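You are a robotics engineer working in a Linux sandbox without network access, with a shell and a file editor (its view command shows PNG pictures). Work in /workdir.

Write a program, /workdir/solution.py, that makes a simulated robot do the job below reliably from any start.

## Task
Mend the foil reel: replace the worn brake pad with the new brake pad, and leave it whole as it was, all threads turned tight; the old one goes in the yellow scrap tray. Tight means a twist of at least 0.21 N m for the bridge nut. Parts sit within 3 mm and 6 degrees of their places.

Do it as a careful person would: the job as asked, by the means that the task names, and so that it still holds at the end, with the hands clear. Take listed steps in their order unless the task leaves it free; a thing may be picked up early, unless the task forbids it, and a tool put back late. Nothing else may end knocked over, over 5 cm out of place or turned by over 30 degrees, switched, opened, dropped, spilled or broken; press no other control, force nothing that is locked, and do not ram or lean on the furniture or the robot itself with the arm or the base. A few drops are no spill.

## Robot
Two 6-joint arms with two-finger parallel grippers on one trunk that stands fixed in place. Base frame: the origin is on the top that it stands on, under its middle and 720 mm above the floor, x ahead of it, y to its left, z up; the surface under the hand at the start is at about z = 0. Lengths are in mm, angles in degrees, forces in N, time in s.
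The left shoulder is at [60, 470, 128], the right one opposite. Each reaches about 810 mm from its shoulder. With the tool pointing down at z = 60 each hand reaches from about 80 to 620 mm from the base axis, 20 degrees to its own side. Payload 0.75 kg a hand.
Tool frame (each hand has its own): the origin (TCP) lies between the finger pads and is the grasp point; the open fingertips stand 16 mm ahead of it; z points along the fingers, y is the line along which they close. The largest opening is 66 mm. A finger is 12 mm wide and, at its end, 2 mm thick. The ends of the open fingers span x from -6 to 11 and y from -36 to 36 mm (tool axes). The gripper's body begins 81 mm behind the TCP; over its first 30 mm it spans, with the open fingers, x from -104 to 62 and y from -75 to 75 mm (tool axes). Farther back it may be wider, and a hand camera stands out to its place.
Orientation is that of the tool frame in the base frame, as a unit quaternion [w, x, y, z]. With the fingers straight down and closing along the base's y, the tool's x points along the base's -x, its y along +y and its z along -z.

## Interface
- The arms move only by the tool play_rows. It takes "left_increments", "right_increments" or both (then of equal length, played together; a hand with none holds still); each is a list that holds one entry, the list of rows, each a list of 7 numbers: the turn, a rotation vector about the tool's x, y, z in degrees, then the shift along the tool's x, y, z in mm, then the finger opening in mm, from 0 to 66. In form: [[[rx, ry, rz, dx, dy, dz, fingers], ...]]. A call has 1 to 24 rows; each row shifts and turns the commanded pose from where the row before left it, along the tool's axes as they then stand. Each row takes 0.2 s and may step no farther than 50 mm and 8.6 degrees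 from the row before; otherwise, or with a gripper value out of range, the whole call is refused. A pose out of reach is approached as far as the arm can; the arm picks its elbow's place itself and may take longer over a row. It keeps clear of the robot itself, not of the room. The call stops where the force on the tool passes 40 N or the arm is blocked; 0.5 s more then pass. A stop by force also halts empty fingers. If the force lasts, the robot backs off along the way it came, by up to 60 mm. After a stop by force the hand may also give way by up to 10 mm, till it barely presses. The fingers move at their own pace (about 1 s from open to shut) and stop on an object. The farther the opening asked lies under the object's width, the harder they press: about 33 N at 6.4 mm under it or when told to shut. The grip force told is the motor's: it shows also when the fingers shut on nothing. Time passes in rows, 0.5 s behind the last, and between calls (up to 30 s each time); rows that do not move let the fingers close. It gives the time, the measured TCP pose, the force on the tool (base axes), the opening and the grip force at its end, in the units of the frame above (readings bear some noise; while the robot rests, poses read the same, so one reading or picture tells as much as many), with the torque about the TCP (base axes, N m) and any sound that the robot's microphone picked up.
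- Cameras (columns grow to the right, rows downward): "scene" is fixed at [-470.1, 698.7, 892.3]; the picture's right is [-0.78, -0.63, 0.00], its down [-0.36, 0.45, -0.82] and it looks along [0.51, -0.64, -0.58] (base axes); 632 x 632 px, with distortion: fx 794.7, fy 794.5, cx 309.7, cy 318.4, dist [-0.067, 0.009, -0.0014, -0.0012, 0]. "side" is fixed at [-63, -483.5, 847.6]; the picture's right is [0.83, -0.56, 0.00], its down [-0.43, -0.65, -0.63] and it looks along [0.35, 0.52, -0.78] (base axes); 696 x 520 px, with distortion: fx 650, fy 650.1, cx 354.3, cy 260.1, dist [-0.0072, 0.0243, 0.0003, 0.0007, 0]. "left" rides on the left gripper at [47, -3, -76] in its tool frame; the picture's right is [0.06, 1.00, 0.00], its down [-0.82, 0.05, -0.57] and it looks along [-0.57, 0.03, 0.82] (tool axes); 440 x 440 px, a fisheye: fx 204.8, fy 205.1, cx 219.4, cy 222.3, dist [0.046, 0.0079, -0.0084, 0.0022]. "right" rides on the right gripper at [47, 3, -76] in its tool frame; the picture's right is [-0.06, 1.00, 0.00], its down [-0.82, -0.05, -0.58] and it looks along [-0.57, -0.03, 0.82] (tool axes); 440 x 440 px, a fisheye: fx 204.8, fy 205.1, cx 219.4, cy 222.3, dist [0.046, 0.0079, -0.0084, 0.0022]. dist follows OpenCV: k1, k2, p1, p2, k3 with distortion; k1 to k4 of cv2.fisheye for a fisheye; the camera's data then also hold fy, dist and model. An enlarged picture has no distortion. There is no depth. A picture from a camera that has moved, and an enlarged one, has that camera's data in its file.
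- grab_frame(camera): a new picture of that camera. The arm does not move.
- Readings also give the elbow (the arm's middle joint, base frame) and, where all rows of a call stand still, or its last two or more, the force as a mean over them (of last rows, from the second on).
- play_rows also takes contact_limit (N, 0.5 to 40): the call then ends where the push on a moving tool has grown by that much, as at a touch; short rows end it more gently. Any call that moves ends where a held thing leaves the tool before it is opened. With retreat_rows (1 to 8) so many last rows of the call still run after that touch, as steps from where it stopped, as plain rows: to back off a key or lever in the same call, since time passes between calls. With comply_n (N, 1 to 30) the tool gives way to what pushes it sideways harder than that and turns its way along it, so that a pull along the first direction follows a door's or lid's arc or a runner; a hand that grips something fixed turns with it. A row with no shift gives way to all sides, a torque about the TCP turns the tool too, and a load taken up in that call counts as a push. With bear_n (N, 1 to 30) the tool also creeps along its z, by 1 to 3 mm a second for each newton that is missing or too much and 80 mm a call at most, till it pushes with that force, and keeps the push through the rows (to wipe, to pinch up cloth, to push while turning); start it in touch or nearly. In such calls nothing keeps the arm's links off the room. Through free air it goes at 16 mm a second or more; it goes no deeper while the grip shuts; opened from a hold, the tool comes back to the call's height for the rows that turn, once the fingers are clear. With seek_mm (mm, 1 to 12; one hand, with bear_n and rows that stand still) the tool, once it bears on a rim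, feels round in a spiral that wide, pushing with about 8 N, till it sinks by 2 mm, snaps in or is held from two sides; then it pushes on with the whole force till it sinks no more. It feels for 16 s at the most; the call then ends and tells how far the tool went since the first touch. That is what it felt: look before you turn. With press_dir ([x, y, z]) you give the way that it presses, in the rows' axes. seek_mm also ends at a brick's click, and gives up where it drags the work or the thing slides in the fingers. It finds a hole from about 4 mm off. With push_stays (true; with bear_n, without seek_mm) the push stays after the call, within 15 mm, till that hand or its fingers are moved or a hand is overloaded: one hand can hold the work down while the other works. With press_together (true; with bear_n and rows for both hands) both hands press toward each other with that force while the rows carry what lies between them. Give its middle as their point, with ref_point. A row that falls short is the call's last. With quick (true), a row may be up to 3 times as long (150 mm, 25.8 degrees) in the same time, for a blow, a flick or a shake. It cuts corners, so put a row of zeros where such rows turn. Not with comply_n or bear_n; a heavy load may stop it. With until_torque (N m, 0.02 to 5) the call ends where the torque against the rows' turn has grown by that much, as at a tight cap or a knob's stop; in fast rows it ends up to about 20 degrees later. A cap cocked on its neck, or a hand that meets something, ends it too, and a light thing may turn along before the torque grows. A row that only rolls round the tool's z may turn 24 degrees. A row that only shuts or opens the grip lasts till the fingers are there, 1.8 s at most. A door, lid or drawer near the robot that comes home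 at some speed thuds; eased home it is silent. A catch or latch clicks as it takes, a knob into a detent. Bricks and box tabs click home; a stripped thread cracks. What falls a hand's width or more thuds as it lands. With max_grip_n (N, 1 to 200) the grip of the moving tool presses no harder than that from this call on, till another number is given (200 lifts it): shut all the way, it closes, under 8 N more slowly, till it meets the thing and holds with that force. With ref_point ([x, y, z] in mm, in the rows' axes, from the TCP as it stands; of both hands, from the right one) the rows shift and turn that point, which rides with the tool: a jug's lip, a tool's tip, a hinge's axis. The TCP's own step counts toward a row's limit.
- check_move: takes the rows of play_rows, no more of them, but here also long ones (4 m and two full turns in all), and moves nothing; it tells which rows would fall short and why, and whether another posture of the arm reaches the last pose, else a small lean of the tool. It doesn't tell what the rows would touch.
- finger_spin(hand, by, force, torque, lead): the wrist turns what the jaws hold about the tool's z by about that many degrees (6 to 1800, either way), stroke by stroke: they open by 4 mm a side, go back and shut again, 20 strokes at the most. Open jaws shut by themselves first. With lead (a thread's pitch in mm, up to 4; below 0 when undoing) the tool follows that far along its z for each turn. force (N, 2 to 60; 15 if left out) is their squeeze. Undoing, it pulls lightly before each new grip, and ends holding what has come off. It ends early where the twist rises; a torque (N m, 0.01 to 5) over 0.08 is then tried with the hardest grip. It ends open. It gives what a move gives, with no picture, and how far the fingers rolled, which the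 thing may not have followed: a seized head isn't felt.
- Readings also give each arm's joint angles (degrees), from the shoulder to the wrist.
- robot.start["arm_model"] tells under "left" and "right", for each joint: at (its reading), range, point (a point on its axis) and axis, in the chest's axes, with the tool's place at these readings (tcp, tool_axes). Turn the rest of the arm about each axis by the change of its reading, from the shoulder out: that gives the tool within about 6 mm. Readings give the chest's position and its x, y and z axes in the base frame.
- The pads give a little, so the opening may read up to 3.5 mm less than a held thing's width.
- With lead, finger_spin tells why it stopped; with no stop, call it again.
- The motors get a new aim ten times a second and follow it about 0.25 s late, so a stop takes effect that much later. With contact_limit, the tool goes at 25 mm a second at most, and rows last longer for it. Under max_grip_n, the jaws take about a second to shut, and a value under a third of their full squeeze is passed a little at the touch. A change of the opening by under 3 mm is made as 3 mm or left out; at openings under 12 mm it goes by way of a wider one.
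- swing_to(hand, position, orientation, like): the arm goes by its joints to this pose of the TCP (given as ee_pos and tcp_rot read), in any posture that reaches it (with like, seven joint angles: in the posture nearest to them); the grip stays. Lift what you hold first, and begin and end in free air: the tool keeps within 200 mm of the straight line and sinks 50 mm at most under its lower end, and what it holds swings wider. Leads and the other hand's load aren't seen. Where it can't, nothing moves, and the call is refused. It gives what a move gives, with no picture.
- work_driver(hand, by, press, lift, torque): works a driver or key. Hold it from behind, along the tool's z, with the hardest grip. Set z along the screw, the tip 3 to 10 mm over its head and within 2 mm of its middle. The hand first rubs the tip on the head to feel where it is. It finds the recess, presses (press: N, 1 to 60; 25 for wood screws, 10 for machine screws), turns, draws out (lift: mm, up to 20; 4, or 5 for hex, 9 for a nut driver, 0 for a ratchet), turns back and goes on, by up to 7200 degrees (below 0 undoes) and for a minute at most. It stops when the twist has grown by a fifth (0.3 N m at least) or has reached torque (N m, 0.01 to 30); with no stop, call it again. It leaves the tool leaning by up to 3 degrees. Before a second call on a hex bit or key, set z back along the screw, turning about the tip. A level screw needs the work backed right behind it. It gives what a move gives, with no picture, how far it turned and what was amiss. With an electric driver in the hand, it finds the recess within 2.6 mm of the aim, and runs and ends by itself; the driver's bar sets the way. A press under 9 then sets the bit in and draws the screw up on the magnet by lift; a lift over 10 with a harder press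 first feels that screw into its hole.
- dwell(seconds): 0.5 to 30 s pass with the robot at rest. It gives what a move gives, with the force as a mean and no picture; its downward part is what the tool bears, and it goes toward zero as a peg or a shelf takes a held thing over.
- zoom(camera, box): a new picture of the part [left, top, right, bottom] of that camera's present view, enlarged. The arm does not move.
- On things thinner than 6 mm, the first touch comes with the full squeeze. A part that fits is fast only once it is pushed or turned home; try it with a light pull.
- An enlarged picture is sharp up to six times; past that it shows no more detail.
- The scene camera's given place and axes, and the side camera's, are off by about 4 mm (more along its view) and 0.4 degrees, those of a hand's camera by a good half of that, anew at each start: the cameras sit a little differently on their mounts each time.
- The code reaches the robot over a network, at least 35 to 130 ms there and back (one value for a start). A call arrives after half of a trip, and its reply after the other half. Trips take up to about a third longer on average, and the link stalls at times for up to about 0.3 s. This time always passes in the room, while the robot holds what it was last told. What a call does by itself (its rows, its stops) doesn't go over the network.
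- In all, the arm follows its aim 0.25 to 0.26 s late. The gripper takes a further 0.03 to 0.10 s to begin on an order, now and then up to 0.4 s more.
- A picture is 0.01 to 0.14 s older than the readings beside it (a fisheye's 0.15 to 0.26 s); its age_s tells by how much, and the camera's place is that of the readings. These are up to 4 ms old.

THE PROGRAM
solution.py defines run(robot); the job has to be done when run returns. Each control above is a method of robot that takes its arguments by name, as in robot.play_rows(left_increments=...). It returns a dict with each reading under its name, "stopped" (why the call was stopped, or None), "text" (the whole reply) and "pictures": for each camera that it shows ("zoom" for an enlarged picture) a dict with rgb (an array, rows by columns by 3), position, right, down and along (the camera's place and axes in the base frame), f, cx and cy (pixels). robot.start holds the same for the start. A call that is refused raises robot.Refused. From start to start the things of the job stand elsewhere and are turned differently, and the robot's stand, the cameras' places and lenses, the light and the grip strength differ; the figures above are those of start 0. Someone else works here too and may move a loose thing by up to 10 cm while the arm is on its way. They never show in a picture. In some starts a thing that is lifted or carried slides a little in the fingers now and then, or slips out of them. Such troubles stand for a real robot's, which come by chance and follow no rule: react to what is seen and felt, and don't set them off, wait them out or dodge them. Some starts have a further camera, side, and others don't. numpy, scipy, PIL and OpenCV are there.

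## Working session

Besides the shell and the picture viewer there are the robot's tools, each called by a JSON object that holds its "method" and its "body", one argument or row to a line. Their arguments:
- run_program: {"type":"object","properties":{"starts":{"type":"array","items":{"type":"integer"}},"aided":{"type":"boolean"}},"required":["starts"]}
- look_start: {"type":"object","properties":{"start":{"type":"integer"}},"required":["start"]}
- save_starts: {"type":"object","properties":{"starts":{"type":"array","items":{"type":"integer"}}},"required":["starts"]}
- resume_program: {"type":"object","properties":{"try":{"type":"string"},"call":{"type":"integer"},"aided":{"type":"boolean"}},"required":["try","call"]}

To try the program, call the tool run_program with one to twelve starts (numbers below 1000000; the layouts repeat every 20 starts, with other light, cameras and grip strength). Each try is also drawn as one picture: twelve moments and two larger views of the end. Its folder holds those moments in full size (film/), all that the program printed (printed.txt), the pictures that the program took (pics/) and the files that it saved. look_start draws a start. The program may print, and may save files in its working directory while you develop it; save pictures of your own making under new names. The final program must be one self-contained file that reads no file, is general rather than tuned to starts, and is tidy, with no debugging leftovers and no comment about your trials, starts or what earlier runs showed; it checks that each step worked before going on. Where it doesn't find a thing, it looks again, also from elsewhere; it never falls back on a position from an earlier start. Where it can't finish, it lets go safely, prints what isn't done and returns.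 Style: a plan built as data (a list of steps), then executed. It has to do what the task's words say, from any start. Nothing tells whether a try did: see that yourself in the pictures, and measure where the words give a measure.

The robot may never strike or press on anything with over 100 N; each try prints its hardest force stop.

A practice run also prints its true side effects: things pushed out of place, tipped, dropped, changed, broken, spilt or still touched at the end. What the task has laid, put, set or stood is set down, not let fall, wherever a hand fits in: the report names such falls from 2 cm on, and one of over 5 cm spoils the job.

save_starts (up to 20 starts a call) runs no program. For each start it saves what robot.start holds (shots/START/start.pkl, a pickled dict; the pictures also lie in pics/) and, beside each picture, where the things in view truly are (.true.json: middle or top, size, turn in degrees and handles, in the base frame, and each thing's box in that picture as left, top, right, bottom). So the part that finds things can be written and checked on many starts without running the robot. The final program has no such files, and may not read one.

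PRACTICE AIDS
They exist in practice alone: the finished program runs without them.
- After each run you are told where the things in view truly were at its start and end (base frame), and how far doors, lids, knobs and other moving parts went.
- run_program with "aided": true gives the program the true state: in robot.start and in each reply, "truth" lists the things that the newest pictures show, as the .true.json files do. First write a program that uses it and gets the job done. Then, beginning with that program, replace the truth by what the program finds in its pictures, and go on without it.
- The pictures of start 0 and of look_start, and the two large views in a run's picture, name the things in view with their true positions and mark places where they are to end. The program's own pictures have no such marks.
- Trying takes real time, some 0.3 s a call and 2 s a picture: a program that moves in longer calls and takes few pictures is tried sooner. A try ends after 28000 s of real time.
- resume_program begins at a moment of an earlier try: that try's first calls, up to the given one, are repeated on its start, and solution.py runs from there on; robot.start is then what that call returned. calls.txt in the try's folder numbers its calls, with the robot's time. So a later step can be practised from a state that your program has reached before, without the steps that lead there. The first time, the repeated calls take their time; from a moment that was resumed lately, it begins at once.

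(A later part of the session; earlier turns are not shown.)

```bash
cd /workdir; cat dev/src/d_arm.py
```

```text
# ---------------------------------------------------------------- an arm that learns its own errors

class Chain:
    """Kinematics of one arm by its joint readings."""

    def __init__(self, model, chest):
        self.used = [i for i, axis in enumerate(model['axis']) if np.linalg.norm(axis) > .5]
        self.q0 = np.array(model['at'])[self.used]
        self.limits = np.array(model['range'])[self.used]
        self.axes = unit(np.array(model['axis'])[self.used]) @ chest[:3, :3].T
        self.points = apply(chest, np.array(model['point'])[self.used])
        self.tool = chest @ frame(model['tcp'], rotvec(np.array(model['tool_axes']).T))
        self.shoulder, elbow, wrist = self.points[[1, 2, 4]]
        self.wrist = apply(inv(self.tool), wrist)
        self.span = np.linalg.norm(elbow - self.shoulder) + np.linalg.norm(wrist - elbow)

    def forward(self, q):
        """The tool's pose, its Jacobian and a point on each joint's axis."""
        T, M, axes, points = np.eye(4), np.eye(4), np.empty((6, 3)), np.empty((6, 3))
        for j, (axis, point) in enumerate(zip(self.axes, self.points)):
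            axes[j], points[j] = T[:3, :3] @ axis, T[:3, :3] @ point + T[:3, 3]
            M[:3, :3] = rot(axis * (q[j] - self.q0[j]))
            M[:3, 3] = point - M[:3, :3] @ point
            T = T @ M
        T = T @ self.tool
        return T, np.vstack([np.radians(np.cross(axes, T[:3, 3] - points)).T, axes.T]), points

    def inverse(self, goal, q):
        """Joint angles near q that give the pose, or None."""
        for _ in range(25):
            T, J, _ = self.forward(q)
            miss = gap(goal, T)
            if np.abs(miss).max() < .005:
                return q
            d = np.linalg.solve(J.T @ J + 1e-4 * np.eye(6), J.T @ miss)
            q = q + d * min(1, 25 / np.abs(d).max())
        return None


class Arm:
    """Poses are true ones. The errors of the readings are learnt from pictures of the reel:
    an offset for each joint, a misplaced foot, and a rest at the tool that fades as the arm moves on."""

    SLACK = np.array([.27, .62, .35, .05, .08, .4])   # how far a joint's aim must lead before the joint follows
    TRIFLE = np.array([.07, .08, .15, 0, 0, .2])      # joint errors not worth turning back for
    SPARE = np.array([1, 3, 14, 5, 3, 5])             # what a plan leaves free before each joint's limit
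    WAIST_STOP = 76.                                  # farther in, the arm meets the robot's body
    WRIST_STOP = 10.                                  # straighter, the wrist may flip over
    REST = spread(.6, .6, .6, .2, .2, .2)

    def __init__(self, robot, side):
        self.robot, self.side, self.sign = robot, side, 1 if side == 'left' else -1
        start = robot.start
        chest = frame(start['chest position'], rotvec(np.array(start['chest axes']).T))
        self.chain = Chain(start['arm_model'][side], chest)
        self.low, self.high = self.chain.limits[:, 0] + [3, 3, 12, 3, 3, 3], self.chain.limits[:, 1] - 3
        self.high[0], self.low[4] = self.WAIST_STOP, self.WRIST_STOP
        self.mount = MOUNTS[side]
        self.errors = np.zeros(18)
        self.doubt = spread(1.5, 1, 1.5, 3.5, 3.5, 3.5, 8, 8, 3, 1, .5, 1, .6, .6, .6, .2, .2, .2)
        self.grip, self.load, self.q = FULL_OPEN, None, None
        self.read(start)
        self.aim, self.trail = self.q.copy(), np.zeros(6)
        self.home = self.joints_for(downward((240, self.sign * 390, 220), -30 * self.sign))

    # -- where the arm is

    def read(self, reply):
        self.reply = reply
        w, x, y, z = reply[self.side + '_tcp_rot']
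        told = frame(reply[self.side + '_ee_pos'], Rotation.from_quat([x, y, z, w]).as_rotvec(degrees=True))
        self.opening = reply[self.side + '_opening']
        self.take_place(told, np.array(reply[self.side + '_joint angles'])[self.chain.used])

    def take_place(self, told, near):
        q = self.chain.inverse(told, near)
        q = near if q is None else q
        if self.q is not None:
            way = gap(told, self.chain.forward(self.q)[0])
            keep = np.exp(-np.linalg.norm(way[:3]) / 150 - np.linalg.norm(way[3:]) / 60)
            fade = np.r_[np.ones(12), np.full(6, keep)]
            self.errors, self.doubt = self.errors * fade, self.doubt * np.outer(fade, fade)
            self.doubt[12:, 12:] += (1 - keep ** 2) * self.REST
        self.q = q

    def pose_at(self, q):
        return twist(self.errors[6:12]) @ self.chain.forward(q + self.errors[:6])[0] @ twist(self.errors[12:])

    @property
    def pose(self):
        return self.pose_at(self.q)

    @property
    def away(self):
        return np.abs(self.q - self.home).max() > 5

    def waist_for(self, goal):
        """The first joint's angle for a pose, and the wrist's distance from the shoulder."""
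        out = apply(inv(twist(self.errors[6:12])) @ goal, self.chain.wrist) - self.chain.shoulder
        return np.degrees(np.arctan2(-self.sign * out[1], out[0])) - self.errors[0], np.linalg.norm(out)

    def may_reach(self, goal):
        waist, distance = self.waist_for(goal)
        return waist < self.WAIST_STOP and distance < self.chain.span - 4

    def joints_for(self, goal, near=None, spare=0):
        """The readings at which the tool truly stands at goal, or None if it can't."""
        waist = self.waist_for(goal)[0]
        seed = np.array([waist, 0, 80, 0, 100, waist + self.sign * yaw_of(goal)]) if near is None else near
        on_chain = inv(twist(self.errors[6:12])) @ goal @ inv(twist(self.errors[12:]))
        q = self.chain.inverse(on_chain, seed + self.errors[:6])
        if q is None:
            return None
        q = wrapped(q - self.errors[:6]) if near is None else q - self.errors[:6]
        return q if self.leeway(q) > spare else None

    def leeway(self, q):
        """How far the joints are from their limits, in units of SPARE."""
        return (np.minimum(q - self.low, self.high - q) / self.SPARE).min()

    def forearm(self, q):
        elbow, wrist = apply(twist(self.errors[6:12]), self.chain.forward(q + self.errors[:6])[2][[2, 4]])
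        return as_balls(np.linspace(elbow, wrist, 8), 38)

    def torque_about(self, point):
        """The torque on the tool about the vertical through point."""
        lever = (self.pose[:3, 3] - point) / 1000
        return self.reply[self.side + '_ft_torque'][2] + np.cross(lever, self.reply[self.side + '_force'])[2]

    # -- looking

    def look(self):
        time.sleep(.25)  # the picture is older than the readings
        view = View(self.robot.grab_frame(camera=self.side)['pictures'][self.side])
        self.take_place(view.pose @ inv(MOUNTS[self.side]), self.q)
        view.pose = self.pose @ self.mount
        view.blinds = view.own_blinds = moved(finger_solids(round(self.opening)), inv(self.mount))
        A = self.sensitivity(view.pose)
        view.doubt = A @ self.doubt @ A.T
        return view

    def find_mount(self):
        """Find the camera's place on the hand from the fingers in its picture; tells whether they showed."""
        view = self.look()
        view.pose, view.blinds = MOUNTS[self.side], []
        to_tool = carry_over(view.pose)
        fit = Fit(view, finger_edges(self.opening), np.eye(4), to_tool @ spread(2.5, 2.5, 2.5, .2, .2, .2) @ to_tool.T,
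                  ((16, 8), (8, 3), (3, .9)))
        log('mount', self.side, fit.support, untwist(fit.pose))  #D
        if fit.support > .5:
            self.mount = inv(fit.pose) @ view.pose
        return fit.support > .5

    def sensitivity(self, place):
        """How a thing that truly stands at place seems to move, in its own axes, with each error."""
        T, J, _ = self.chain.forward(self.q + self.errors[:6])
        about_tool = carry_over(frame(T[:3, 3])) @ J
        return -carry_over(inv(place)) @ np.hstack([about_tool, np.eye(6), carry_over(T)])

    def learn(self, view, shape, place):
        """Fit a shape whose place is known, and learn from where it seems to be; tells whether it showed."""
        A = self.sensitivity(place)
        on_camera = carry_over(inv(place) @ view.pose)
        doubt = A @ self.doubt @ A.T + on_camera @ spread(.15, .15, .25, .05, .05, .05) @ on_camera.T
        if doubt[0, 0] + doubt[1, 1] > 6 ** 2:
            guesses = [shifted(place, (x, y, 0)) for x in (0, -20, 20) for y in (0, -20, 20)]
            fit = max((Fit(view, shape, guess, doubt, WIDE) for guess in guesses), key=lambda fit: fit.support)
        else:
            fit = Fit(view, shape, place, doubt, NEAR)
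        note(view, fit, 'learn', self.side, untwist(inv(place) @ fit.pose))  #D
        if fit.support < .45 or fit.count < 30:
            return False
        gain = self.doubt @ A.T @ np.linalg.inv(doubt)
        self.errors = self.errors + gain @ untwist(inv(place) @ fit.pose)
        self.doubt = self.doubt - gain @ (doubt - np.linalg.inv(np.linalg.inv(doubt) + fit.knowledge)) @ gain.T
        view.pose, view.doubt = self.pose @ self.mount, PLACED_CAMERA
        return True

    def see_load(self, view):
        """Find anew how the held part sits between the fingers."""
        part = self.load
        if not self.holds(part):
            raise Trouble(f'the {part.name} has left the fingers')
        view.blinds, A = view.own_blinds, carry_over(inv(part.hold) @ frame((0, 0, FINGERTIP - 3)))
        doubt = A @ spread(2, .6, 2, .5, 2.5, .5) @ A.T
        fit = Fit(view, part.shape, self.pose @ part.hold, doubt, NEAR)
        slid = Fit(view, part.shape, self.pose @ part.hold, 9 * doubt, WIDE)
        fit = slid if slid.support > fit.support + .06 else fit
        note(view, fit, 'load', part.name, untwist(inv(part.hold) @ inv(self.pose) @ fit.pose), untwist(fit.pose), truly(part))  #D
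        if fit.support > .4:
            part.hold = inv(self.pose) @ fit.pose

    # -- moving

    def rows_to(self, aims):
        rows, T = [], self.chain.forward(self.aim)[0]
        for aim in aims:
            for step in between(T, self.chain.forward(aim)[0], 45, 8):
                d = untwist(inv(T) @ step)
                rows.append([*map(float, d[3:]), *map(float, d[:3]), float(self.grip)])
                T = step
        return rows

    def play(self, rows, aim, free, **options):
        """Play rows that end at the joint aim; tells whether they ran through or were ended by until_torque.
        In free air, learn by how much the joints trail their aim."""
        for i in range(0, len(rows), 24):
            self.read(self.robot.play_rows(**{self.side + '_increments': [rows[i:i + 24]]}, **options))
            stop = self.reply['stopped']
            if stop:
                self.aim = self.q
                if 'torque grew' in stop:
                    return False
                raise Trouble(f'the {self.side} arm was {stop.split(";")[0]}')
            if 'out of reach' in self.reply['text']:
                self.aim = self.q + self.trail
                raise Trouble(f'the {self.side} arm fell short')
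        self.aim = aim
        if free:
            self.trail = np.clip(self.trail, aim - self.q - self.SLACK, aim - self.q + self.SLACK)
        return True

    def run_joints(self, path, free=True, **options):
        """Lead the joints through the angles in path, taking up their slack at each turning back."""
        aims, q = [], self.q
        slack = np.clip(self.aim - self.q - self.trail, -self.SLACK, self.SLACK)
        for goal in path:
            wanted = np.sign(goal - q) * self.SLACK
            goes = (np.abs(goal - q) > self.TRIFLE) | (np.abs(wanted - slack) < .15)
            q, slack = np.where(goes, goal, q), np.where(goes, wanted, slack)
            aims.append(np.minimum(q + self.trail + slack, [self.WAIST_STOP + .35] + 5 * [180]))
        return self.play(self.rows_to(aims), aims[-1], free, **options)

    def move(self, *goals, step=12, **options):
        """Go along straight lines, by step in each row."""
        path, q, T = [], self.q, self.pose
        for goal in goals:
            for pose in between(T, goal, step, 7):
                q = self.joints_for(pose, q, -.6)
                if q is None:
                    raise Trouble(f'the {self.side} arm cannot reach {goal[:3, 3].round()}')
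                path.append(q)
            T = goal
        return self.run_joints(path, **options)

    def swing(self, stations, step=30):
        """The joint angles, row by row, on straight lines in joint space through stations."""
        path = [stations[0]]
        for a, b in zip(stations, stations[1:]):
            speed = np.array([self.chain.forward(q)[1] @ (b - a) for q in (a, (a + b) / 2, b)])
            rows = np.linalg.norm(speed.reshape(3, 2, 3), axis=2) / [step, 7]
            path += list(np.linspace(a, b, int(np.ceil(rows.max())) + 1)[1:])
        return path

    def drawn_up(self, q, lift, fold=0):
        """q with the shoulder lifted and the elbow folded, the tool leaning as before where it can."""
        return np.clip(q + [0, -lift, fold, 0, lift - fold, 0], self.low, self.high)

    def detours(self, goal):
        """Joint angles by way of which the arm might get to goal, the plainest first."""
        for lift in ((5, 0), (10, 0), (17, 0), (26, 0), (20, 25), (36, 0), (40, 40)):
            yield from (self.drawn_up(q, *lift) for q in (self.q, goal))
        yield self.drawn_up(self.home, 10)
        chance = np.random.default_rng(0)
        for _ in range(80):
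            yield self.drawn_up(self.q + chance.random(6) * (goal - self.q), *chance.uniform((0, -20), (50, 45)))
            for q in (self.q, goal):
                yield self.drawn_up(q + chance.normal(0, (4, 0, 0, 5, 5, 15)), *chance.uniform((0, -5), (12, 12)))

    def settle(self, goal, tolerance, tries):
        """Nudge the tool till it rests at goal. What counts most is where its load then stands in plan."""
        hold, lever = (self.load.hold, self.load.half.max() + 10) if self.load else (np.eye(4), 40)
        weights = np.array([1, 1, .25 if self.load else .5, .6, .6, np.radians(lever)])
        for attempt in range(tries + 1):
            miss = gap(goal @ hold, self.pose @ hold) * weights
            size = max(np.linalg.norm(miss[:3]), np.linalg.norm(miss[3:]))
            trace(self, attempt, miss / weights, size)  #D
            if size < tolerance + .03 * attempt or attempt == tries:
                return
            to_load = carry_over(frame(-self.pose[:3, :3] @ hold[:3, 3]))
            J = to_load @ self.chain.forward(self.q + self.errors[:6])[1] * weights[:, None]
            d = np.linalg.solve(J.T @ J + .05 * np.eye(6), J.T @ miss)
            taken_up = np.abs(np.sign(d) * self.SLACK - (self.aim - self.q - self.trail)) < .15
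            J = J * ((np.abs(d) > self.TRIFLE) | taken_up)
            self.run_joints([self.q + .8 * np.linalg.solve(J.T @ J + .05 * np.eye(6), J.T @ miss)])

    def ease(self):
        """Stop pressing on what the tool has met."""
        self.run_joints([self.q], free=False)

    def roll(self, angle, rise, pace, **options):
        """Turn the last joint alone, anticlockwise as seen from above, while the hand rises."""
        n = int(abs(angle) / pace) + 1
        goal = self.chain.forward(self.aim)[0] @ frame((0, 0, -rise), (0, 0, -angle))
        aim = self.chain.inverse(goal, self.aim + [0, 0, 0, 0, 0, self.sign * angle])
        row = [0, 0, float(-angle / n), 0, 0, float(-rise / n), float(self.grip)]
        return self.play([row] * n, aim, False, **options)

        if opening != self.grip:
            self.grip = opening
            self.play([[0, 0, 0, 0, 0, 0, float(opening)]], self.aim, False, max_grip_n=200)

    def holds(self, part):
        return self.grip < part.width and -4.5 < self.opening - part.width < 3

    def clamp(self, part):
        self.set_grip(max(part.width - 9, 12.5))
        log('clamp', part.name, self.opening, self.reply[self.side + '_gripper_force'])  #D
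        if not self.holds(part):
            raise Trouble(f'the fingers do not hold the {part.name}')
```

```bash
cd /workdir; cat dev/src/e_plan.py
```

```text
# ---------------------------------------------------------------- what stands where, and the ways round it

OVER_REEL, OVER_TABLE, PLATE_TOP, TRAY_FLOOR = 150, 70, 7.5, 4
TO_THE_WALL = 390  # free depth of the bench behind the reel, which is bolted to it

# A place for a part, the tool's pose that has it there, and the joint angles when it is raised by lift.
Stance = collections.namedtuple('Stance', 'cost arm spin place tool opening lift hover')


class Bulk:
    """Shapes at their poses, each grown by its own margin."""

    def __init__(self, items):
        self.balls = np.vstack([placed(np.vstack(shape.balls), T) + [0, 0, 0, margin]
                                for shape, T, margin in items if shape.balls])
        self.planes = stacked([E - [0, 0, 0, margin] for shape, T, margin in items for E in moved(shape.solids, T)])

    def room(self, other, T):
        """The distance that is left to other, which stands at T."""
        return min(clearance(placed(other.balls, T), self.planes), clearance(placed(self.balls, inv(T)), other.planes))


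def cheapest(stances):
    """The first of stances that is good enough, else the cheapest, else None."""
    best = None
    for stance in stances:
        if best is None or stance.cost < best.cost - .7:
            best = stance
        if best.cost < 1.5:
            break
    return best


def hand_bulk(opening, load=None):
    return Bulk([(hand_shape(opening), np.eye(4), 0)] + ([(load.shape, load.hold, 0)] if load else []))


class Bench:
    """What is known of the things on the table, and how the arms can get at them."""

    def __init__(self, arms):
        self.arms, self.stand, self.parts = arms, stand_shape(), all_parts()
        self.reel, self.leaflet, self.tray = fixtures()
        self.tried, self.failed = None, []  # the last tool pose that was made for, and those that came to nothing

    def things(self, but=None):
        """All that stand at a known place."""
        return [thing for thing in (self.reel, self.leaflet, self.tray, *self.parts.values())
                if thing.where not in (None, 'hand') and thing is not but]

    def found(self, thing, pose):
        if isinstance(thing, Bar) and abs(wrapped(yaw_of(pose) - yaw_of(thing.pose))) > 90:
            pose = spun(pose, 180)
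        in_tray = thing.dropped and self.tray.distance(pose[:2, 3]) <= 0
        thing.pose, thing.where = pose, 'tray' if in_tray else 'astray' if pose[2, 3] > 1 else 'table'

    def shapes(self, but=None):
        """Each thing's shape and pose, and the margin that the hands keep to it."""
        return [(self.stand, thing.pose, 2) if thing is self.reel else
                (thing.shape, thing.pose, 1 if thing.where == 'reel' else thing.margin) for thing in self.things(but)]

    def obstacles(self, arm, but=None, table=-3):
        room = Shape().drum(62, 0, 85).drum(45, 85, 450).drum(115, 0, 130, at=arm.chain.shoulder[:2])
        back = self.reel.pose[0, 3] + TO_THE_WALL if self.reel.where else 500
        other_hand = np.sort([-arm.sign * 260, -arm.sign * 600])
        room.solids += [box((-999, -999, -99), (999, 999, table)), box((back, -999, 0), (1999, 999, 999)),
                        box((0, other_hand[0], 180), (380, other_hand[1], 600))]
        return Bulk([(room, np.eye(4), 0)] + self.shapes(but))

    def blind(self, view, but=None, arm=None):
        """Tell a view what hides things in it."""
        shapes = [(shape, T) for shape, T, _ in self.shapes(but)]
        if arm and arm.load and arm.load is not but:
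            shapes.append((arm.load.shape, arm.pose @ arm.load.hold))
        view.blinds = view.own_blinds + [E for shape, T in shapes for E in moved(shape.solids, inv(view.pose) @ T)]
        return view

    # -- places

    def seat(self, part):
        return self.reel.pose @ part.seat

    def places(self, part, where, near):
        """Poses for a part on the reel, in the tray or on the table, each with a cost, the cheapest first."""
        if where == 'reel':
            return [(0, self.seat(part))]
        if where == 'tray':
            return [(np.hypot(x, y) / 4, self.tray.pose @ frame((x, y, TRAY_FLOOR)))
                    for x, y in sorted(itertools.product((0, 9, -9), (0, 18, -18)), key=np.linalg.norm)]
        grid = np.stack(np.meshgrid(np.arange(120., 401, 20), np.arange(-420., 421, 20)), -1).reshape(-1, 2)
        spots = []
        for yaw in part.resting_yaws:
            covered = grid[:, None] + np.linspace(-part.half, part.half, 7) @ rot((0, 0, yaw))[:2, :2].T
            spaces = [np.linalg.norm(covered - arm.chain.shoulder[:2], axis=2).min(1) - 150 for arm in self.arms]
            spaces += [np.linalg.norm(covered, axis=2).min(1) - 70]
            spaces += [thing.distance(covered).min(1) for thing in self.things(part)]
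            space = np.min(spaces, 0) - part.radius
            cost = np.linalg.norm(grid - near[:2, 3], axis=1) / 40 + np.maximum(0, 70 - space) / 4
            spots += [(c, frame((*xy, 0), (0, 0, yaw))) for c, xy in zip(cost[space > 30], grid[space > 30])]
        return sorted(spots, key=lambda spot: spot[0])

    def floor(self, thing, xy):
        """The height at which a thing would lie at each of the points xy."""
        levels = [z * (under.distance(xy) <= 0) for under, z in ((self.reel, PLATE_TOP), (self.tray, TRAY_FLOOR))
                  if under.where and isinstance(thing, Part)]
        return np.max([np.zeros(len(xy))] + levels, 0)

    def spots(self, thing, low, high, mistakes=()):
        """The points between the corners low and high where a thing might lie."""
        xy = np.stack(np.meshgrid(*[np.arange(a, b + 1, thing.step) for a, b in zip(low, high)]), -1).reshape(-1, 2)
        feet = [((0, 0), 50)] + [(arm.chain.shoulder[:2], 90) for arm in self.arms] + [(T[:2, 3], 20) for T in mistakes]
        for middle, radius in feet:
            xy = xy[np.linalg.norm(xy - middle, axis=1) > radius]
        for other in self.things(thing):
            if other.where != 'reel' and not (thing.dropped and other in (self.reel, self.tray)):
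                xy = xy[other.distance(xy) > .5 * thing.radius]
        return np.c_[xy, self.floor(thing, xy)]

    def lift_at(self, part, place):
        by_the_reel = self.reel.distance(place[:2, 3]) < 25 + part.radius
        return max(25, (OVER_REEL if by_the_reel else OVER_TABLE) - place[2, 3])

    # -- stances

    def stances(self, arm, part, hold, place, obstacles, spins, give=0):
        """The turns of place at which the arm can come from above with that hold. give eats into the margins."""
        hand, lift = hand_bulk(part.open), self.lift_at(part, place)
        for spin in spins:
            tool = spun(place, spin) @ inv(hold)
            if not (arm.may_reach(tool) and arm.may_reach(raised(tool, lift))):
                continue
            room = np.inf
            for height in np.arange(0, lift, 14):
                room = min(room, obstacles.room(hand, raised(tool, height)))
                if room < -give:
                    break
            q = None if room < -give else arm.joints_for(tool, None, 1 - give / 3)
            hover = None if q is None else arm.joints_for(raised(tool, lift), q, 1 - give / 3)
            if hover is None or clearance(arm.forearm(q), obstacles.planes) < 0:
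                continue
            cost = max(0, 6 - room) + 2 * max(0, 3 - min(arm.leeway(q), arm.leeway(hover)))
            cost += 20 * sum(np.abs(gap(tool, T)).max() < 15 for T in self.failed)
            yield Stance(cost, arm, spin, spun(place, spin), tool, part.open, lift, hover)

    def putting(self, arm, part, hold, places, give=0):
        """A cheap stance for putting a part down at one of places, or None."""
        obstacles, found = self.obstacles(arm, part), []
        for cost, place in places:
            stance = cheapest(self.stances(arm, part, hold, place, obstacles, part.spins, give))
            if stance:
                found.append(stance._replace(cost=stance.cost + cost))
                if stance.cost < 3 or len(found) == 8:
                    break
        return cheapest(found)

    def taking(self, part, start, places):
        """A cheap stance for taking a part at start with a hold that also serves at one of places, or None.
        It had best arrive there unturned."""
        best, obstacles = None, [self.obstacles(arm, part) for arm in self.arms]
        for lean, (arm, around) in itertools.product(part.leans, zip(self.arms, obstacles)):
            if best and lean.effort() + places[0][0] + 2 > best.cost:
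                break
            hold, lifted = part.hold_for(lean), part.hold_for(lean._replace(roll=lean.roll / 2))  # the pads square it
            can_take = any(self.stances(arm, part, hold, start, around, part.spins))
            put = can_take and self.putting(arm, part, lifted, places)
            if put:
                take = cheapest(self.stances(arm, part, hold, start, around, [put.spin, *part.spins]))
                take = take._replace(cost=take.cost + put.cost + lean.effort())
                best = take if best is None or take.cost < best.cost else best
        return best

    def relay(self, part, where, holder=None):
        """A spot on the table that a part can be brought to, and from there on to where."""
        goals, tried = self.places(part, where, part.pose), []
        for _, spot in self.places(part, 'table', goals[0][1]):
            if len(tried) < 12 and all(np.linalg.norm(gap(spot, T)[:3]) > 55 for T in tried):
                tried.append(spot)
                via = [(0, spot)]
                first_leg = self.putting(holder, part, part.hold, via) if holder else self.taking(part, part.pose, via)
                if first_leg and self.taking(part, spot, goals):
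                    return via
        raise Trouble(f'there is no way to bring the {part.name} to the {where}')

    def sweep(self, nut):
        """The stances of the widest stroke that a hand can make round a nut on its stud, in anticlockwise order."""
        place, best = upright(self.seat(nut), NUT_HOME), (0, [])
        for lean, arm in itertools.product(nut.leans, self.arms):
            pitch = abs(lean.pitch)
            if pitch > 40 or best[0] > (330 if pitch == 0 else 160) - 2 * pitch:
                break
            run, hold = [], nut.hold_for(lean)
            stances = list(self.stances(arm, nut, hold, place, self.obstacles(arm, nut), range(-180, 180, 10)))
            for stance in stances * 2:
                joined = run and stance.cost < 20 and 0 < arm.sign * (stance.hover[5] - run[-1].hover[5]) < 16
                run = run + [stance] if joined else [stance]
                merit = 10 * (len(run) - 1) - 2 * pitch - np.mean([stance.cost for stance in run])
                best = max(best, (merit, run), key=first)
        if len(best[1]) < 5:
            raise Trouble(f'no hand can turn the {nut.name}')
        return best[1]

    # -- ways

    def way(self, arm, goal):
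        """Joint angles, row by row, that lead the arm and its load to goal clear of all things."""
        obstacles, hand = self.obstacles(arm, table=30), hand_bulk(max(arm.grip, round(arm.opening)), arm.load)

        def room(q):
            return min(obstacles.room(hand, arm.pose_at(q)), clearance(arm.forearm(q), obstacles.planes))

        ends = [(arm.pose_at(q), room(q) - 1.5) for q in (arm.q, goal)]

        def needed(q):
            T = arm.pose_at(q)
            return min(14, *(at_end + np.linalg.norm(gap(T, end)[:3]) / 5 for end, at_end in ends))

        def clear(a, b):
            return all(room(q) > needed(q) for q in arm.swing([a, b], 15))

        if clear(arm.q, goal):
            return arm.swing([arm.q, goal])
        trees = [[arm.q]], [[goal]]  # the routes that are known to be clear from each end
        for via in filter(lambda via: room(via) > needed(via), arm.detours(goal)):
            out, back = links = [next((route for route in tree[:25] if clear(route[-1], via)), None) for tree in trees]
            if out and back:
                log('way', len(out), len(back), [len(t) for t in trees], [round(float(e[1]), 1) for e in ends])  #D
                return arm.swing(out + [via] + back[::-1])
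            for tree, route in zip(trees, links):
                if route:
                    tree.append(route + [via])
        raise Trouble(f'the {arm.side} arm has no free way')
```

```bash
cd /workdir; cat dev/src/f_job.py
```

```text
# ---------------------------------------------------------------- the work

TIGHT, TIGHT_ENOUGH = .35, .26  # N m: what is aimed at, and what will do if the fingers slip before


class Stroke:
    """A hand that turns a nut on its stud through an arc of stances. Angles count anticlockwise from the first."""

    def __init__(self, nut, stances):
        self.nut, self.first, self.arm, self.arc = nut, stances[0], stances[0].arm, 10 * (len(stances) - 1)
        self.hold, self.plumb = inv(self.first.tool) @ self.first.place, tilt_of(self.first.tool) > 179

    def tool(self, angle, rise=0):
        return upright(spun(self.first.place, angle), self.nut.pose[2, 3] + rise) @ inv(self.hold)

    @property
    def angle(self):
        rough = self.arm.sign * (self.arm.q[5] - self.first.hover[5])
        return rough + wrapped(yaw_of(inv(self.first.place) @ self.arm.pose @ self.hold) - rough)

    def swing(self, by, rise=0, press=0, pace=24, **options):
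        if self.plumb:
            return self.arm.roll(by, rise, pace, **options)
        shares = np.linspace(0, 1, int(abs(by) / 6.5) + 2)[1:]
        goals = [self.tool(self.angle + share * by, share * rise - press) for share in shares]
        return self.arm.move(*goals, free=self.arm.grip > self.nut.width, **options)

    def grip_at(self, angle, run_up=0):
        """Take the nut anew; gives the joints' friction as felt in a run-up with open fingers."""
        self.arm.set_grip(self.nut.open)
        self.swing(angle - run_up - self.angle)
        self.arm.settle(self.tool(self.angle), 1.2, 3)
        if run_up:
            self.swing(run_up)
        friction = self.arm.torque_about(self.nut.pose[:3, 3])
        self.arm.clamp(self.nut)
        return friction

    def turn(self, by, press=0, **options):
        """Turn the gripped nut and follow it along its thread; tells whether nothing held it up."""
        def height_after(angle):
            return np.clip(self.nut.pose[2, 3] + angle * THREAD_PITCH / 360, NUT_HOME, NUT_LOOSE)
        start = self.angle
        if press:
            self.arm.move(raised(self.arm.pose, -press), free=False)
        whole = self.swing(by, height_after(by) - self.nut.pose[2, 3], press, **options)
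        self.nut.seat[2, 3] = self.nut.pose[2, 3] = height_after(self.angle - start)
        log('turn', by, whole, self.angle - start, self.nut.pose[2, 3], gap(self.arm.pose, self.tool(self.angle)), self.arm.opening, self.arm.torque_about(self.nut.pose[:3, 3]), self.arm.reply[self.arm.side + '_force'], truly(self.nut))  #D
        return whole

    def comes_off(self):
        """Pull lightly at the nut; it is loose if it follows."""
        start = self.arm.pose
        self.arm.move(raised(start, 10), step=3, free=False)
        log('pull', 10, self.arm.pose[2, 3] - start[2, 3])  #D
        if self.arm.pose[2, 3] > start[2, 3] + 3.2:
            return True
        self.arm.move(start, step=3, free=False)
        return False

    def undo(self):
        for _ in range(4500 // self.arc):
            self.grip_at(0)
            self.turn(self.arc)
            if self.nut.pose[2, 3] >= NUT_LOOSE and self.comes_off():
                return
        raise Trouble(f'the {self.nut.name} does not come off')

    def comes_tight(self):
        """Go on in small steps with a fresh grip, till the twist is up or the fingers begin to slip."""
        friction, twists = self.grip_at(min(self.arc - 12, self.arc / 2 + 25), -10), []
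        while len(twists) < 12:
            self.turn(-4)
            twists.append(self.arm.torque_about(self.nut.pose[:3, 3]) - friction)
            if twists[-1] > TIGHT or TIGHT_ENOUGH < max(twists[:-2], default=0) == max(twists):
                print(f'the {self.nut.name} is tight at {max(twists):.2f} N m')
                return True
        return False

    def do_up(self):
        for _ in range(4500 // self.arc):
            self.grip_at(self.arc)
            height = self.nut.pose[2, 3]
            press = 2.5 if height > NUT_LOOSE - 2.5 else 0
            pace = 7 if height < NUT_HOME + .5 + self.arc * THREAD_PITCH / 360 else 24
            if not self.turn(-self.arc, press, pace=pace, until_torque=.12) and self.comes_tight():
                return
        raise Trouble(f'the {self.nut.name} does not come tight')


class Job:
    """Each step goes by what is known of the things, so that it can be taken up again after a trouble."""

    def __init__(self, robot):
        self.robot, self.arms = robot, [Arm(robot, side) for side in ('left', 'right')]
        self.bench = Bench(self.arms)
        self.cameras = {name: None for name in robot.start['pictures'] if name not in MOUNTS}
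        self.stance = None  # the one under which a hand is at work

    # -- getting about

    def go(self, arm, q):
        for mover, goal in [(other, other.home) for other in self.arms if other is not arm and other.away] + [(arm, q)]:
            mover.run_joints(self.bench.way(mover, goal))

    def hover(self, stance):
        self.stance = None
        self.bench.tried = stance.tool
        self.go(stance.arm, stance.hover)
        self.stance = stance

    def rise(self):
        """Straight up from the work."""
        arm, top = self.stance.arm, self.stance.tool[2, 3] + self.stance.lift
        if arm.pose[2, 3] < top:
            arm.move(raised(arm.pose, top - arm.pose[2, 3]), step=8, free=arm.load is None)

    def look_from(self, arm, p, yaw):
        """A view from above the point p, or from as near to it as the hand gets."""
        obstacles, hand = self.bench.obstacles(arm), hand_bulk(arm.grip, arm.load)
        for point in np.linspace(p, arm.pose_at(arm.home)[:3, 3], 16):
            q = arm.joints_for(downward(point, yaw), None, 1)
            if q is not None and obstacles.room(hand, arm.pose_at(q)) > 8:
                self.stance = None
                self.go(arm, q)
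                break
        return arm.look()

    # -- finding

    def fixed_views(self):
        views = [View(self.robot.grab_frame(camera=name)['pictures'][name]) for name in self.cameras]
        for view, pose in zip(views, self.cameras.values()):
            if pose is not None:
                view.pose, view.doubt = pose, PLACED_CAMERA
        return views

    def spotted(self, thing, views, low, high, mistakes=(), form=None):
        views = [self.bench.blind(view, thing) for view in views]
        quality, pose = search(views, form or thing, self.bench.spots(thing, low, high, mistakes))
        log('search', thing.name, len(views), form is not None, quality, None if pose is None else untwist(pose), truly(thing))  #D
        keep(thing, views)  #D
        return quality, pose

    def close_look(self, point, height):
        arm = self.arms[int(point[1] < 0)]
        return arm, self.look_from(arm, [point[0] + 20, point[1], height], 0)

    def borne_out(self, thing, pose):
        """Whether a look from close by shows a thing near pose."""
        xy = pose[:2, 3]
        _, view = self.close_look(xy, 105 + thing.half.max())
        quality, pose = self.spotted(thing, [view], xy - 25, xy + 25)
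        if thing.on_side:
            lying, place = self.spotted(thing, [view], xy - 25, xy + 25, form=thing.on_side)
            quality, pose = max((quality, pose), (lying - .12, place), key=first)
        if quality > .55:
            self.bench.found(thing, pose)
        return quality > .55

    def on_its_tip(self, arm, part, certainty):
        """Look for a part along its spindle or stud, and note whether it is on its seat or caught above it."""
        seat, view = self.bench.seat(part), self.bench.blind(self.sight_reel(arm), part)
        fits = [Fit(view, part.shape, raised(seat, z), spread(.8, .8, 3, 2, 2, .3))
                for z in np.arange(0, part.mouth - seat[2, 3] + 3, 7)]
        fit = max(fits, key=lambda fit: fit.support * (fit.count > 25) + .1 * (fit is fits[0]))
        note(view, fit, 'tip', part.name, gap(fit.pose, seat), truly(part))  #D
        if fit.support < certainty:
            part.where, part.dropped = None, True
        elif np.linalg.norm(gap(fit.pose, seat)[:3]) > 6.5:
            part.pose, part.where = fit.pose, 'astray'
        else:
            part.pose, part.where = seat, 'reel'
        return part.where is not None

    def check_seat(self, arm, part):
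        self.on_its_tip(arm, part, .4)
        if part.where != 'reel':
            raise Trouble(f'the {part.name} is not on its seat')

    def locate(self, thing, views):
        """Find a thing in these views, or else in new ones from one lookout after another."""
        bench, mistakes, hand_views = self.bench, [], []
        fields = [((0, -460), (760 if thing is bench.leaflet else 600, 460))]
        if thing.pose is not None:
            fields.insert(0, (thing.pose[:2, 3] - 130, thing.pose[:2, 3] + 130))
        if thing.dropped and bench.reel.distance(thing.pose[:2, 3]) < 10:
            arm, _ = self.close_look(bench.seat(thing)[:2, 3], 190)
            if self.on_its_tip(arm, thing, .55):
                return
        for lookout in [None, *itertools.product(LOOKOUTS, self.arms)]:
            if lookout:
                (x, y, yaw), arm = lookout
                hand_views.append(self.look_from(arm, (x, arm.sign * y, 230), arm.sign * yaw))
                views = hand_views[-3:] + self.fixed_views()
            for field in fields:
                quality, pose = self.spotted(thing, views, *field, mistakes)
                if thing in (bench.reel, bench.leaflet):
                    if quality > .47:
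                        return bench.found(thing, pose)
                elif quality > .3:
                    if self.borne_out(thing, pose):
                        return
                    mistakes.append(pose)
        raise Trouble(f'the {thing.name} is nowhere to be seen')

    def survey(self):
        bench, reel = self.bench, self.bench.reel
        for arm in self.arms:
            if arm.away:
                arm.run_joints(arm.swing([arm.q, arm.drawn_up(arm.q, 8), arm.drawn_up(arm.home, 20), arm.home]))
            if not arm.find_mount():
                print(f'the {arm.side} fingers do not show well; their camera is taken to sit as usual')
        views = self.fixed_views()
        self.locate(reel, views)
        for name, view in zip(self.cameras, views):
            fit = Fit(view, reel.shape, reel.pose, view.doubt_at(reel.pose), WIDE)
            if fit.support > .5:
                self.cameras[name] = reel.pose @ inv(fit.pose) @ view.pose
        for part in bench.parts.values():
            if part.name != 'new pad':
                part.pose, part.where = bench.seat(part), 'reel'
        views = []
        for arm in self.arms:
            for x, y, z, yaw in REEL_LOOKOUTS:
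                view = self.look_from(arm, reel.pose[:3, 3] + [x, arm.sign * y, z], arm.sign * yaw)
                if not arm.learn(view, reel.shape, reel.pose):
                    raise Trouble(f'the {arm.side} hand does not see the reel')
                views.append(view)
        self.rest()
        views += self.fixed_views()
        for thing in (bench.leaflet, bench.tray, bench.parts['new pad']):
            self.locate(thing, views)

    def sight_reel(self, arm):
        """Learn from the reel where the hand is, and see how its load sits."""
        view, reel = arm.look(), self.bench.reel
        if not arm.learn(self.bench.blind(view, reel, arm), self.bench.stand, reel.pose):
            raise Trouble(f'the {arm.side} hand does not see the reel')
        if arm.load:
            arm.see_load(view)
        return view

    def sight(self, arm, thing):
        """See from close by where a loose thing lies; gives how far that is from where it was thought to be."""
        view, guess = self.bench.blind(arm.look(), thing, arm), thing.pose
        if thing.where != 'astray':
            guess = upright(guess, self.bench.floor(thing, guess[None, :2, 3])[0])
        form, A = thing.on_side if thing.toppled else thing, np.kron(np.eye(2), guess[:3, :3].T)
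        fit = Fit(view, form.shape, guess, A @ spread(8, 8, 2.5, 1, 1, 6 if len(form.yaws) > 1 else .1) @ A.T, WIDE)
        note(view, fit, 'sight', thing.name, gap(fit.pose, thing.pose), untwist(fit.pose), truly(thing))  #D
        if fit.support < .4:
            thing.where, thing.dropped = None, thing.where == 'astray'
            raise Trouble(f'the {thing.name} is not where it was')
        moved_by, thing.pose = np.linalg.norm(gap(fit.pose, thing.pose)[:3]), fit.pose
        return moved_by

    # -- taking and putting

    def take(self, part, where):
        bench = self.bench
        places = bench.places(part, where, part.pose)
        stance = bench.taking(part, part.pose, places)
        if part.toppled and not stance:
            part.pose = part.pose @ frame((0, 0, part.height), (0, 180, 0))  # its two ends are alike
            stance = bench.taking(part, part.pose, places)
        stance = stance or bench.taking(part, part.pose, bench.relay(part, where))
        arm, hold = stance.arm, inv(stance.tool) @ part.pose
        log('take', part.name, arm.side, stance.cost, stance.spin, yaw_of(stance.tool), 180 - tilt_of(stance.tool), stance.hover)  #D
        arm.set_grip(part.open)
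        self.hover(stance)
        for height in (stance.lift, part.height - part.grip + 10):
            if height < stance.lift:
                arm.move(raised(part.pose, height) @ inv(hold))
            if part.where == 'reel':
                self.sight_reel(arm)
            elif self.sight(arm, part) > 15:
                return self.rise()
        arm.settle(raised(part.pose, height) @ inv(hold), 1, 3)
        arm.move(part.pose @ inv(hold), step=5)
        arm.settle(part.pose @ inv(hold), .9, 3)
        log('at', gap(arm.pose, part.pose @ inv(hold)))  #D
        arm.clamp(part)
        self.lift_off(arm, part, hold)

    def lift_off(self, arm, part, hold):
        arm.load, part.where, part.hold, part.dropped = part, 'hand', hold, False
        self.rise()
        arm.see_load(arm.look())

    def sinks(self, arm, part, place, within):
        """Lower the held part to place; tells whether it came that near to it."""
        for push in (3, 8):
            arm.move(raised(place, -push) @ inv(part.hold), step=4, free=False)
            log('sink', place[2, 3], push, gap(arm.pose @ part.hold, place), arm.reply[arm.side + '_force'])  #D
            if (arm.pose @ part.hold)[2, 3] < place[2, 3] + within:
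                return True
        return False

    def enters(self, arm, part, mouth):
        """Lower the held part onto the tip at mouth, stirring it if it catches; tells whether it went on."""
        for depth, stir in ((6.5, 0), (6.5, 3), (10, 4.5)):
            low = raised(mouth, -depth) @ inv(part.hold)
            arm.move(*[shifted(low, shift) for shift in ring(0, 0, stir, 0, 8) if stir], low, step=2, free=False)
            log('enter', depth, stir, gap(arm.pose @ part.hold, mouth), arm.reply[arm.side + '_force'], truly(part))  #D
            if (arm.pose @ part.hold)[2, 3] < mouth[2, 3] - 3.3:
                if not isinstance(part, Bar):
                    return True
                self.sight_reel(arm)
                return tilt_of(arm.pose @ part.hold) < 2.5  # an end that is caught tips it in the fingers
        return False

    def slide_on(self, arm, part, place):
        """Find the tip that the part goes onto, and lead the part down to its seat."""
        mouth, seat = raised(place, part.mouth - place[2, 3]), place[2, 3]
        self.sight_reel(arm)
        for nudge in NUDGES:
            arm.move(shifted(mouth, (*nudge, 5)) @ inv(part.hold), step=8)
            self.sight_reel(arm)
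            arm.settle(shifted(mouth, (*nudge, 4)) @ inv(part.hold), .45, 14)
            log('mouth', nudge, gap(arm.pose @ part.hold, mouth), truly(part))  #D
            if self.enters(arm, part, shifted(mouth, (*nudge, 0))):
                break
        else:
            raise Trouble(f'the {part.name} does not go on')
        for z in [*np.arange(part.mouth - 22, seat + 8, -20), seat]:
            if not self.sinks(arm, part, raised(place, z - seat), 2.8 if isinstance(part, Nut) else 3.5):
                raise Trouble(f'the {part.name} sticks')

    def put(self, part, where):
        bench, arm = self.bench, next(arm for arm in self.arms if arm.load is part)
        stance = bench.putting(arm, part, part.hold, bench.places(part, where, part.pose), 2)
        if not stance and where != 'table':
            where, stance = 'table', bench.putting(arm, part, part.hold, bench.relay(part, where, arm), 2)
        if not stance:
            raise Trouble(f'there is no place for the {part.name}')
        log('put', part.name, where, arm.side, stance.cost, stance.spin, untwist(stance.place), yaw_of(stance.tool), stance.hover)  #D
        self.hover(stance)
        if where == 'reel':
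            self.slide_on(arm, part, stance.place)
        else:
            if where == 'tray' and self.sight(arm, bench.tray) > 6:
                return
            arm.see_load(arm.look())
            arm.move(raised(stance.place, 18) @ inv(part.hold))
            arm.settle(raised(stance.place, 18) @ inv(part.hold), 1.2, 2)
            if not self.sinks(arm, part, stance.place, 5):
                raise Trouble(f'something is under the {part.name}')
            arm.ease()
        arm.load, part.pose, part.where = None, stance.place, where
        arm.set_grip(part.open)
        self.rise()
        if where == 'reel':
            self.check_seat(arm, part)
        else:
            self.sight(arm, part)

    def at_nut(self, nut, end):
        """Bring a hand round a nut on its stud, at the first or the last stance of its stroke."""
        stances = self.bench.sweep(nut)
        stroke, arm = Stroke(nut, stances), stances[0].arm
        log('sweep', nut.name, arm.side, stroke.arc, 180 - tilt_of(stances[0].tool), stances[0].hover, stances[-1].hover)  #D
        arm.set_grip(nut.open)
        self.hover(stances[end])
        self.check_seat(arm, nut)
        arm.move(stroke.tool(stroke.angle, 16))
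        arm.settle(stroke.tool(stroke.angle, 16), 1, 3)
        arm.move(stroke.tool(stroke.angle), step=5)
        return stroke

    # -- steps

    def bring(self, name, where):
        part = self.bench.parts[name]
        for _ in range(12):
            for thing in (part, self.bench.tray):
                if thing.where is None:
                    self.locate(thing, self.fixed_views() + [arm.look() for arm in self.arms])
            if part.where == where:
                return
            goal = 'table' if part.toppled else where
            if part.where == 'hand':
                self.put(part, goal)
            elif part.where == 'reel' and isinstance(part, Nut):
                stroke = self.at_nut(part, 0)
                stroke.undo()
                self.lift_off(stroke.arm, part, stroke.hold)
            else:
                self.take(part, goal)
        raise Trouble(f'the {name} does not get there')

    def tighten(self, name):
        self.bring(name, 'reel')
        nut = self.bench.parts[name]
        stroke = self.at_nut(nut, -1)
        stroke.do_up()
        stroke.arm.set_grip(nut.open)
        self.rise()
        self.check_seat(stroke.arm, nut)
        if nut.pose[2, 3] > NUT_HOME + 3:
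            self.bring(name, 'table')
            raise Trouble(f'the {name} jammed before it was down on the bar')

    def rest(self):
        self.stance = None
        for arm in self.arms:
            if arm.away:
                arm.run_joints(self.bench.way(arm, arm.home))

    # -- troubles

    def recover(self):
        """Note what has left a hand, and get the hand at work clear."""
        for arm in self.arms:
            if arm.load:
                arm.read(self.robot.dwell(seconds=1))
            if arm.load and not arm.holds(arm.load):
                arm.load.pose, arm.load.dropped = upright(arm.pose @ arm.load.hold, 0), True
                arm.load.where = arm.load = self.bench.tried = None
        if self.bench.tried is not None:
            self.bench.failed.append(self.bench.tried)
        if self.stance:
            arm = self.stance.arm
            if not arm.load:
                arm.set_grip(min(FULL_OPEN, max(self.stance.opening, arm.grip)))
            self.rise()
        self.stance = self.bench.tried = None

    def give_up(self):
        """Set down what a hand still holds, and get both hands clear."""
        for arm in self.arms:
            if arm.load:
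                carry_out(self, ('bring', arm.load.name, 'table'))
        carry_out(self, ('rest',))


NUDGES = [(0, 0), (0, 0), (0, 0), (1.2, 0), (-1.2, 0), (0, 1.2), (0, -1.2)]
REEL_LOOKOUTS = [(10, 130, 205, 0), (10, 90, 185, -40), (10, 80, 170, 20)]  # from the reel, toward the hand's side
LOOKOUTS = [(230, 200, -60), (330, 260, 0), (200, 250, 90), (300, 120, 150), (380, 330, -100)]

PLAN = [
    ('survey',),
    ('bring', 'left nut', 'table'),
    ('bring', 'right nut', 'table'),
    ('bring', 'bridge bar', 'table'),
    ('bring', 'spring', 'table'),
    ('bring', 'flange', 'table'),
    ('bring', 'foil roll', 'table'),
    ('bring', 'hub', 'table'),
    ('bring', 'worn pad', 'tray'),
    ('bring', 'new pad', 'reel'),
    ('bring', 'hub', 'reel'),
    ('bring', 'foil roll', 'reel'),
    ('bring', 'flange', 'reel'),
    ('bring', 'spring', 'reel'),
    ('bring', 'bridge bar', 'reel'),
    ('bring', 'left nut', 'reel'),
    ('tighten', 'left nut'),
    ('bring', 'right nut', 'reel'),
    ('tighten', 'right nut'),
    ('rest',),
]


def carry_out(job, step, tries=8):
    job.bench.failed.clear()
    for attempt in range(tries):
        try:
            if attempt:
                job.recover()
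            getattr(job, step[0])(*step[1:])
            return True
        except (Trouble, job.robot.Refused) as trouble:
            print(f'{" ".join(step)}: {trouble}')
    return False


def run(robot):
    job = Job(robot)
    for i, step in enumerate(PLAN):
        if not carry_out(job, step):
            job.give_up()
            print('Not done:', '; '.join(' '.join(step) for step in PLAN[i:]))
            return
    print('The reel is mended.')
```

```bash
cd /workdir; cat dev/tp.py; cat dev/y3.py; cat dev/h.py; ls runs | tail -40; nproc; free -g
```

```text
# offline planner test on the true layouts
from lf import *
import lib,time
class R: Refused=KeyError
def setup(s):
    r=R(); r.start=start(s); d=truth(s); job=Job(r); b=job.bench
    for th,n in ((b.reel,'bridge bar'),(b.leaflet,'leaflet'),(b.tray,'yellow scrap tray'),(b.parts['new pad'],'new brake pad')):
        th.pose,th.where=tpose(d[n]),'table'
    for p in b.parts.values():
        if p.name!='new pad': p.pose,p.where=b.seat(p),'reel'
    for a in job.arms: a.q=a.home.copy()
    return job
def go(job,arm,q):
    n=0
    for o in job.arms:
        if o is not arm and o.away: n+=len(job.bench.way(o,o.home)); o.q=o.home.copy()
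    n+=len(job.bench.way(arm,q)); arm.q=q.copy(); return n
def desc(st): return f'{st.arm.side[0]} c{st.cost:4.1f} yaw{yaw_of(st.tool):5.0f} pitch{np.degrees(np.arcsin(st.tool[2,0])):4.0f} roll{np.degrees(np.arcsin(st.tool[2,1])):3.0f} at({st.place[0,3]:.0f},{st.place[1,3]:.0f},{yaw_of(st.place):.0f})'
def sim(s,job=None,out=print):
    job=job or setup(s); b=job.bench; T0=time.process_time()
    for step in PLAN[1:-1]:
        t=time.process_time(); part=b.parts[step[1]]; msg=f'{s:2d} {" ".join(step):26s}'
        try:
            if step[0]=='tighten' or (isinstance(part,Nut) and part.where=='reel'):
                sw=b.sweep(part); st=sw[-1 if step[0]=='tighten' else 0]; n=go(job,st.arm,st.hover); msg+=f' sweep {10*len(sw)-10} {desc(st)} r{n}'
                if step[0]=='tighten': part.seat[2,3]=NUT_HOME; part.pose=b.seat(part); out(msg+f' {time.process_time()-t:.1f}s'); continue
                part.seat[2,3]=NUT_LOOSE; st=sw[-1]; arm=st.arm; arm.q=st.hover; arm.load,part.where,part.hold=part,'hand',inv(st.tool)@st.place
            goal=step[2]
            while part.where!=goal:
                if part.where!='hand':
                    st=b.taking(part,part.pose,b.places(part,goal,part.pose)) or b.taking(part,part.pose,b.relay(part,goal))
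                    arm=st.arm; arm.grip=arm.opening=part.open; n=go(job,arm,st.hover); msg+=f' take {desc(st)} r{n}'
                    arm.load,part.where,part.hold=part,'hand',inv(st.tool)@part.pose
                arm.grip,arm.opening=part.width-9,part.width; where=goal
                st=b.putting(arm,part,part.hold,b.places(part,where,part.pose),2)
                if not st: where,st='table',b.putting(arm,part,part.hold,b.relay(part,where,arm),2); msg+=' RELAY'
                n=go(job,arm,st.hover); msg+=f' | put {desc(st)} r{n}'
                arm.load,part.pose,part.where=None,st.place,where; arm.grip=arm.opening=part.open
        except Trouble as e:
            out(msg+' FAIL '+str(e)); return False
        out(msg+f' {time.process_time()-t:.1f}s')
    out(f'{s} total {time.process_time()-T0:.0f}s'); return True
if __name__=='__main__':
    for s in map(int,sys.argv[1:]): sim(s)
import sys; sys.path.insert(0,'/workdir/dev')
from lib import *
P=lambda *a: sys.stdout.write(' '.join(map(fmt,a))+'\n')
n,job=H.load(None,'/workdir/runs/027_start142/ck_14.pkl'); b=job.bench; bar=b.parts['bridge bar']
for lean in [Lean(p,y,r,e) for p in (36,45) for y in (90,-90) for r in (0,8,-8) for e in (0,35)]:
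    out=[]
    for arm in job.arms:
        ob=b.obstacles(arm,bar)
        t=list(b.stances(arm,bar,bar.hold_for(lean),bar.pose,ob,[0])); h=bar.hold_for(lean._replace(roll=lean.roll/2))
        s=list(b.stances(arm,bar,h,b.seat(bar),ob,[0]))
        out.append((round(t[0].cost,1) if t else None, round(s[0].cost,1) if s else None, round(arm.waist_for(b.seat(bar)@inv(h))[0],1), round(float(ob.room(hand_bulk(50),bar.pose@inv(h))),1), round(float(ob.room(hand_bulk(50),b.seat(bar)@inv(h))),1)))
    P(lean,*[str([None if x is None else float(x) for x in o]) for o in out])
# development harness: call counting, logging, checkpoints
import sys,pickle,os,time,json
import numpy as np,cv2
np.set_printoptions(precision=2,suppress=True,linewidth=200)
class Tap:
    def __init__(s,robot,n=0): s._r=robot; s.n=n; s.start=robot.start; s.Refused=robot.Refused; s.pic=None; s.truth=robot.start.get('truth'); s.f=open('tap.txt','w')
    def __getattr__(s,k):
        if k.startswith('_'): raise AttributeError(k)
        def call(**a):
            try: r=getattr(s._r,k)(**a)
            except s._r.Refused as e:
                s.n+=1; s.f.write(f'== {s.n} {k} REFUSED {e}\n'); raise
            s.n+=1
            s.f.write(f'== {s.n} {k} { {x:(y if not x.endswith("increments") else len(y[0])) for x,y in a.items()} } stopped={r["stopped"]}\n{r["text"]}\n'); s.f.flush()
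            if r.get('truth'): s.truth=r['truth']
            if r.get('pictures'): s.pic=list(r['pictures'].values())[0]
            return r
        return call
class P(pickle.Pickler):
    def persistent_id(s,o): return 'robot' if isinstance(o,Tap) else None
def save(tap,name,obj):
    with open(f'ck_{name}.pkl','wb') as f: P(f).dump((tap.n,obj))
    open('checkpoints.txt','a').write(f'{name} call {tap.n}\n')
def load(tap,path):
    class U(pickle.Unpickler):
        def persistent_load(s,i): return tap
    n,obj=U(open(path,'rb')).load()
    if tap is not None: tap.n=n
    return obj
def draw(view,fits,k=2,raw=None):
    from lib import apply
    im=cv2.resize(np.clip(view.rgb,0,255).astype(np.uint8),None,fx=k,fy=k,interpolation=cv2.INTER_CUBIC)
    for f in fits:
        if f is None or not f.count: continue
        uv=view.project(apply(f.seen,f.points)) if hasattr(f,'seen') else view.pixels(apply(f.pose,f.points))
        for u,p in zip(uv,f.matches):
            cv2.circle(im,tuple(int(x) for x in ((u+.5)*k-.5)*8),6,(0,255,0) if p>.5 else (255,0,255),-1,cv2.LINE_AA,3)
    return im
def montage(ims,cols,name):
    ims=list(ims); H=max(i.shape[0] for i in ims); W=max(i.shape[1] for i in ims)
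    ims=[cv2.copyMakeBorder(i,0,H-i.shape[0],0,W-i.shape[1],0) for i in ims]
    while len(ims)%cols: ims.append(np.zeros_like(ims[0]))
    cv2.imwrite(name,np.vstack([np.hstack(ims[i:i+cols]) for i in range(0,len(ims),cols)])[:,:,::-1])
def brief(r,h):
    return f"t={r['time_s']} stop={r['stopped']} F={r[h+'_force']} T={r[h+'_ft_torque']} open={r[h+'_opening']} gf={r[h+'_gripper_force']} q={r[h+'_joint angles']} "+' | '.join(l for l in r['text'].split('\n') if not l.startswith(('left_','right_','time_s','chest')) and 'joints allow' not in l)
016_start6
017_start6
018_start6
019_start6
020_start6
021_start6
022_start0
022_start12
022_start19
022_start6
023_start100
023_start102
023_start108
023_start111
023_start112
023_start114
023_start115
023_start119
024_start121
024_start123
024_start124
024_start125
024_start127
024_start129
025_start125
026_start130
026_start133
026_start136
026_start137
027_start142
027_start150
027_start153
027_start155
027_start156
027_start157
027_start158
027_start159
028_start142
029_start142
030_start142
2
               total        used        free      shared  buff/cache   available
Mem:               3           0           3           0           0           3
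Swap:              0           0           0
```

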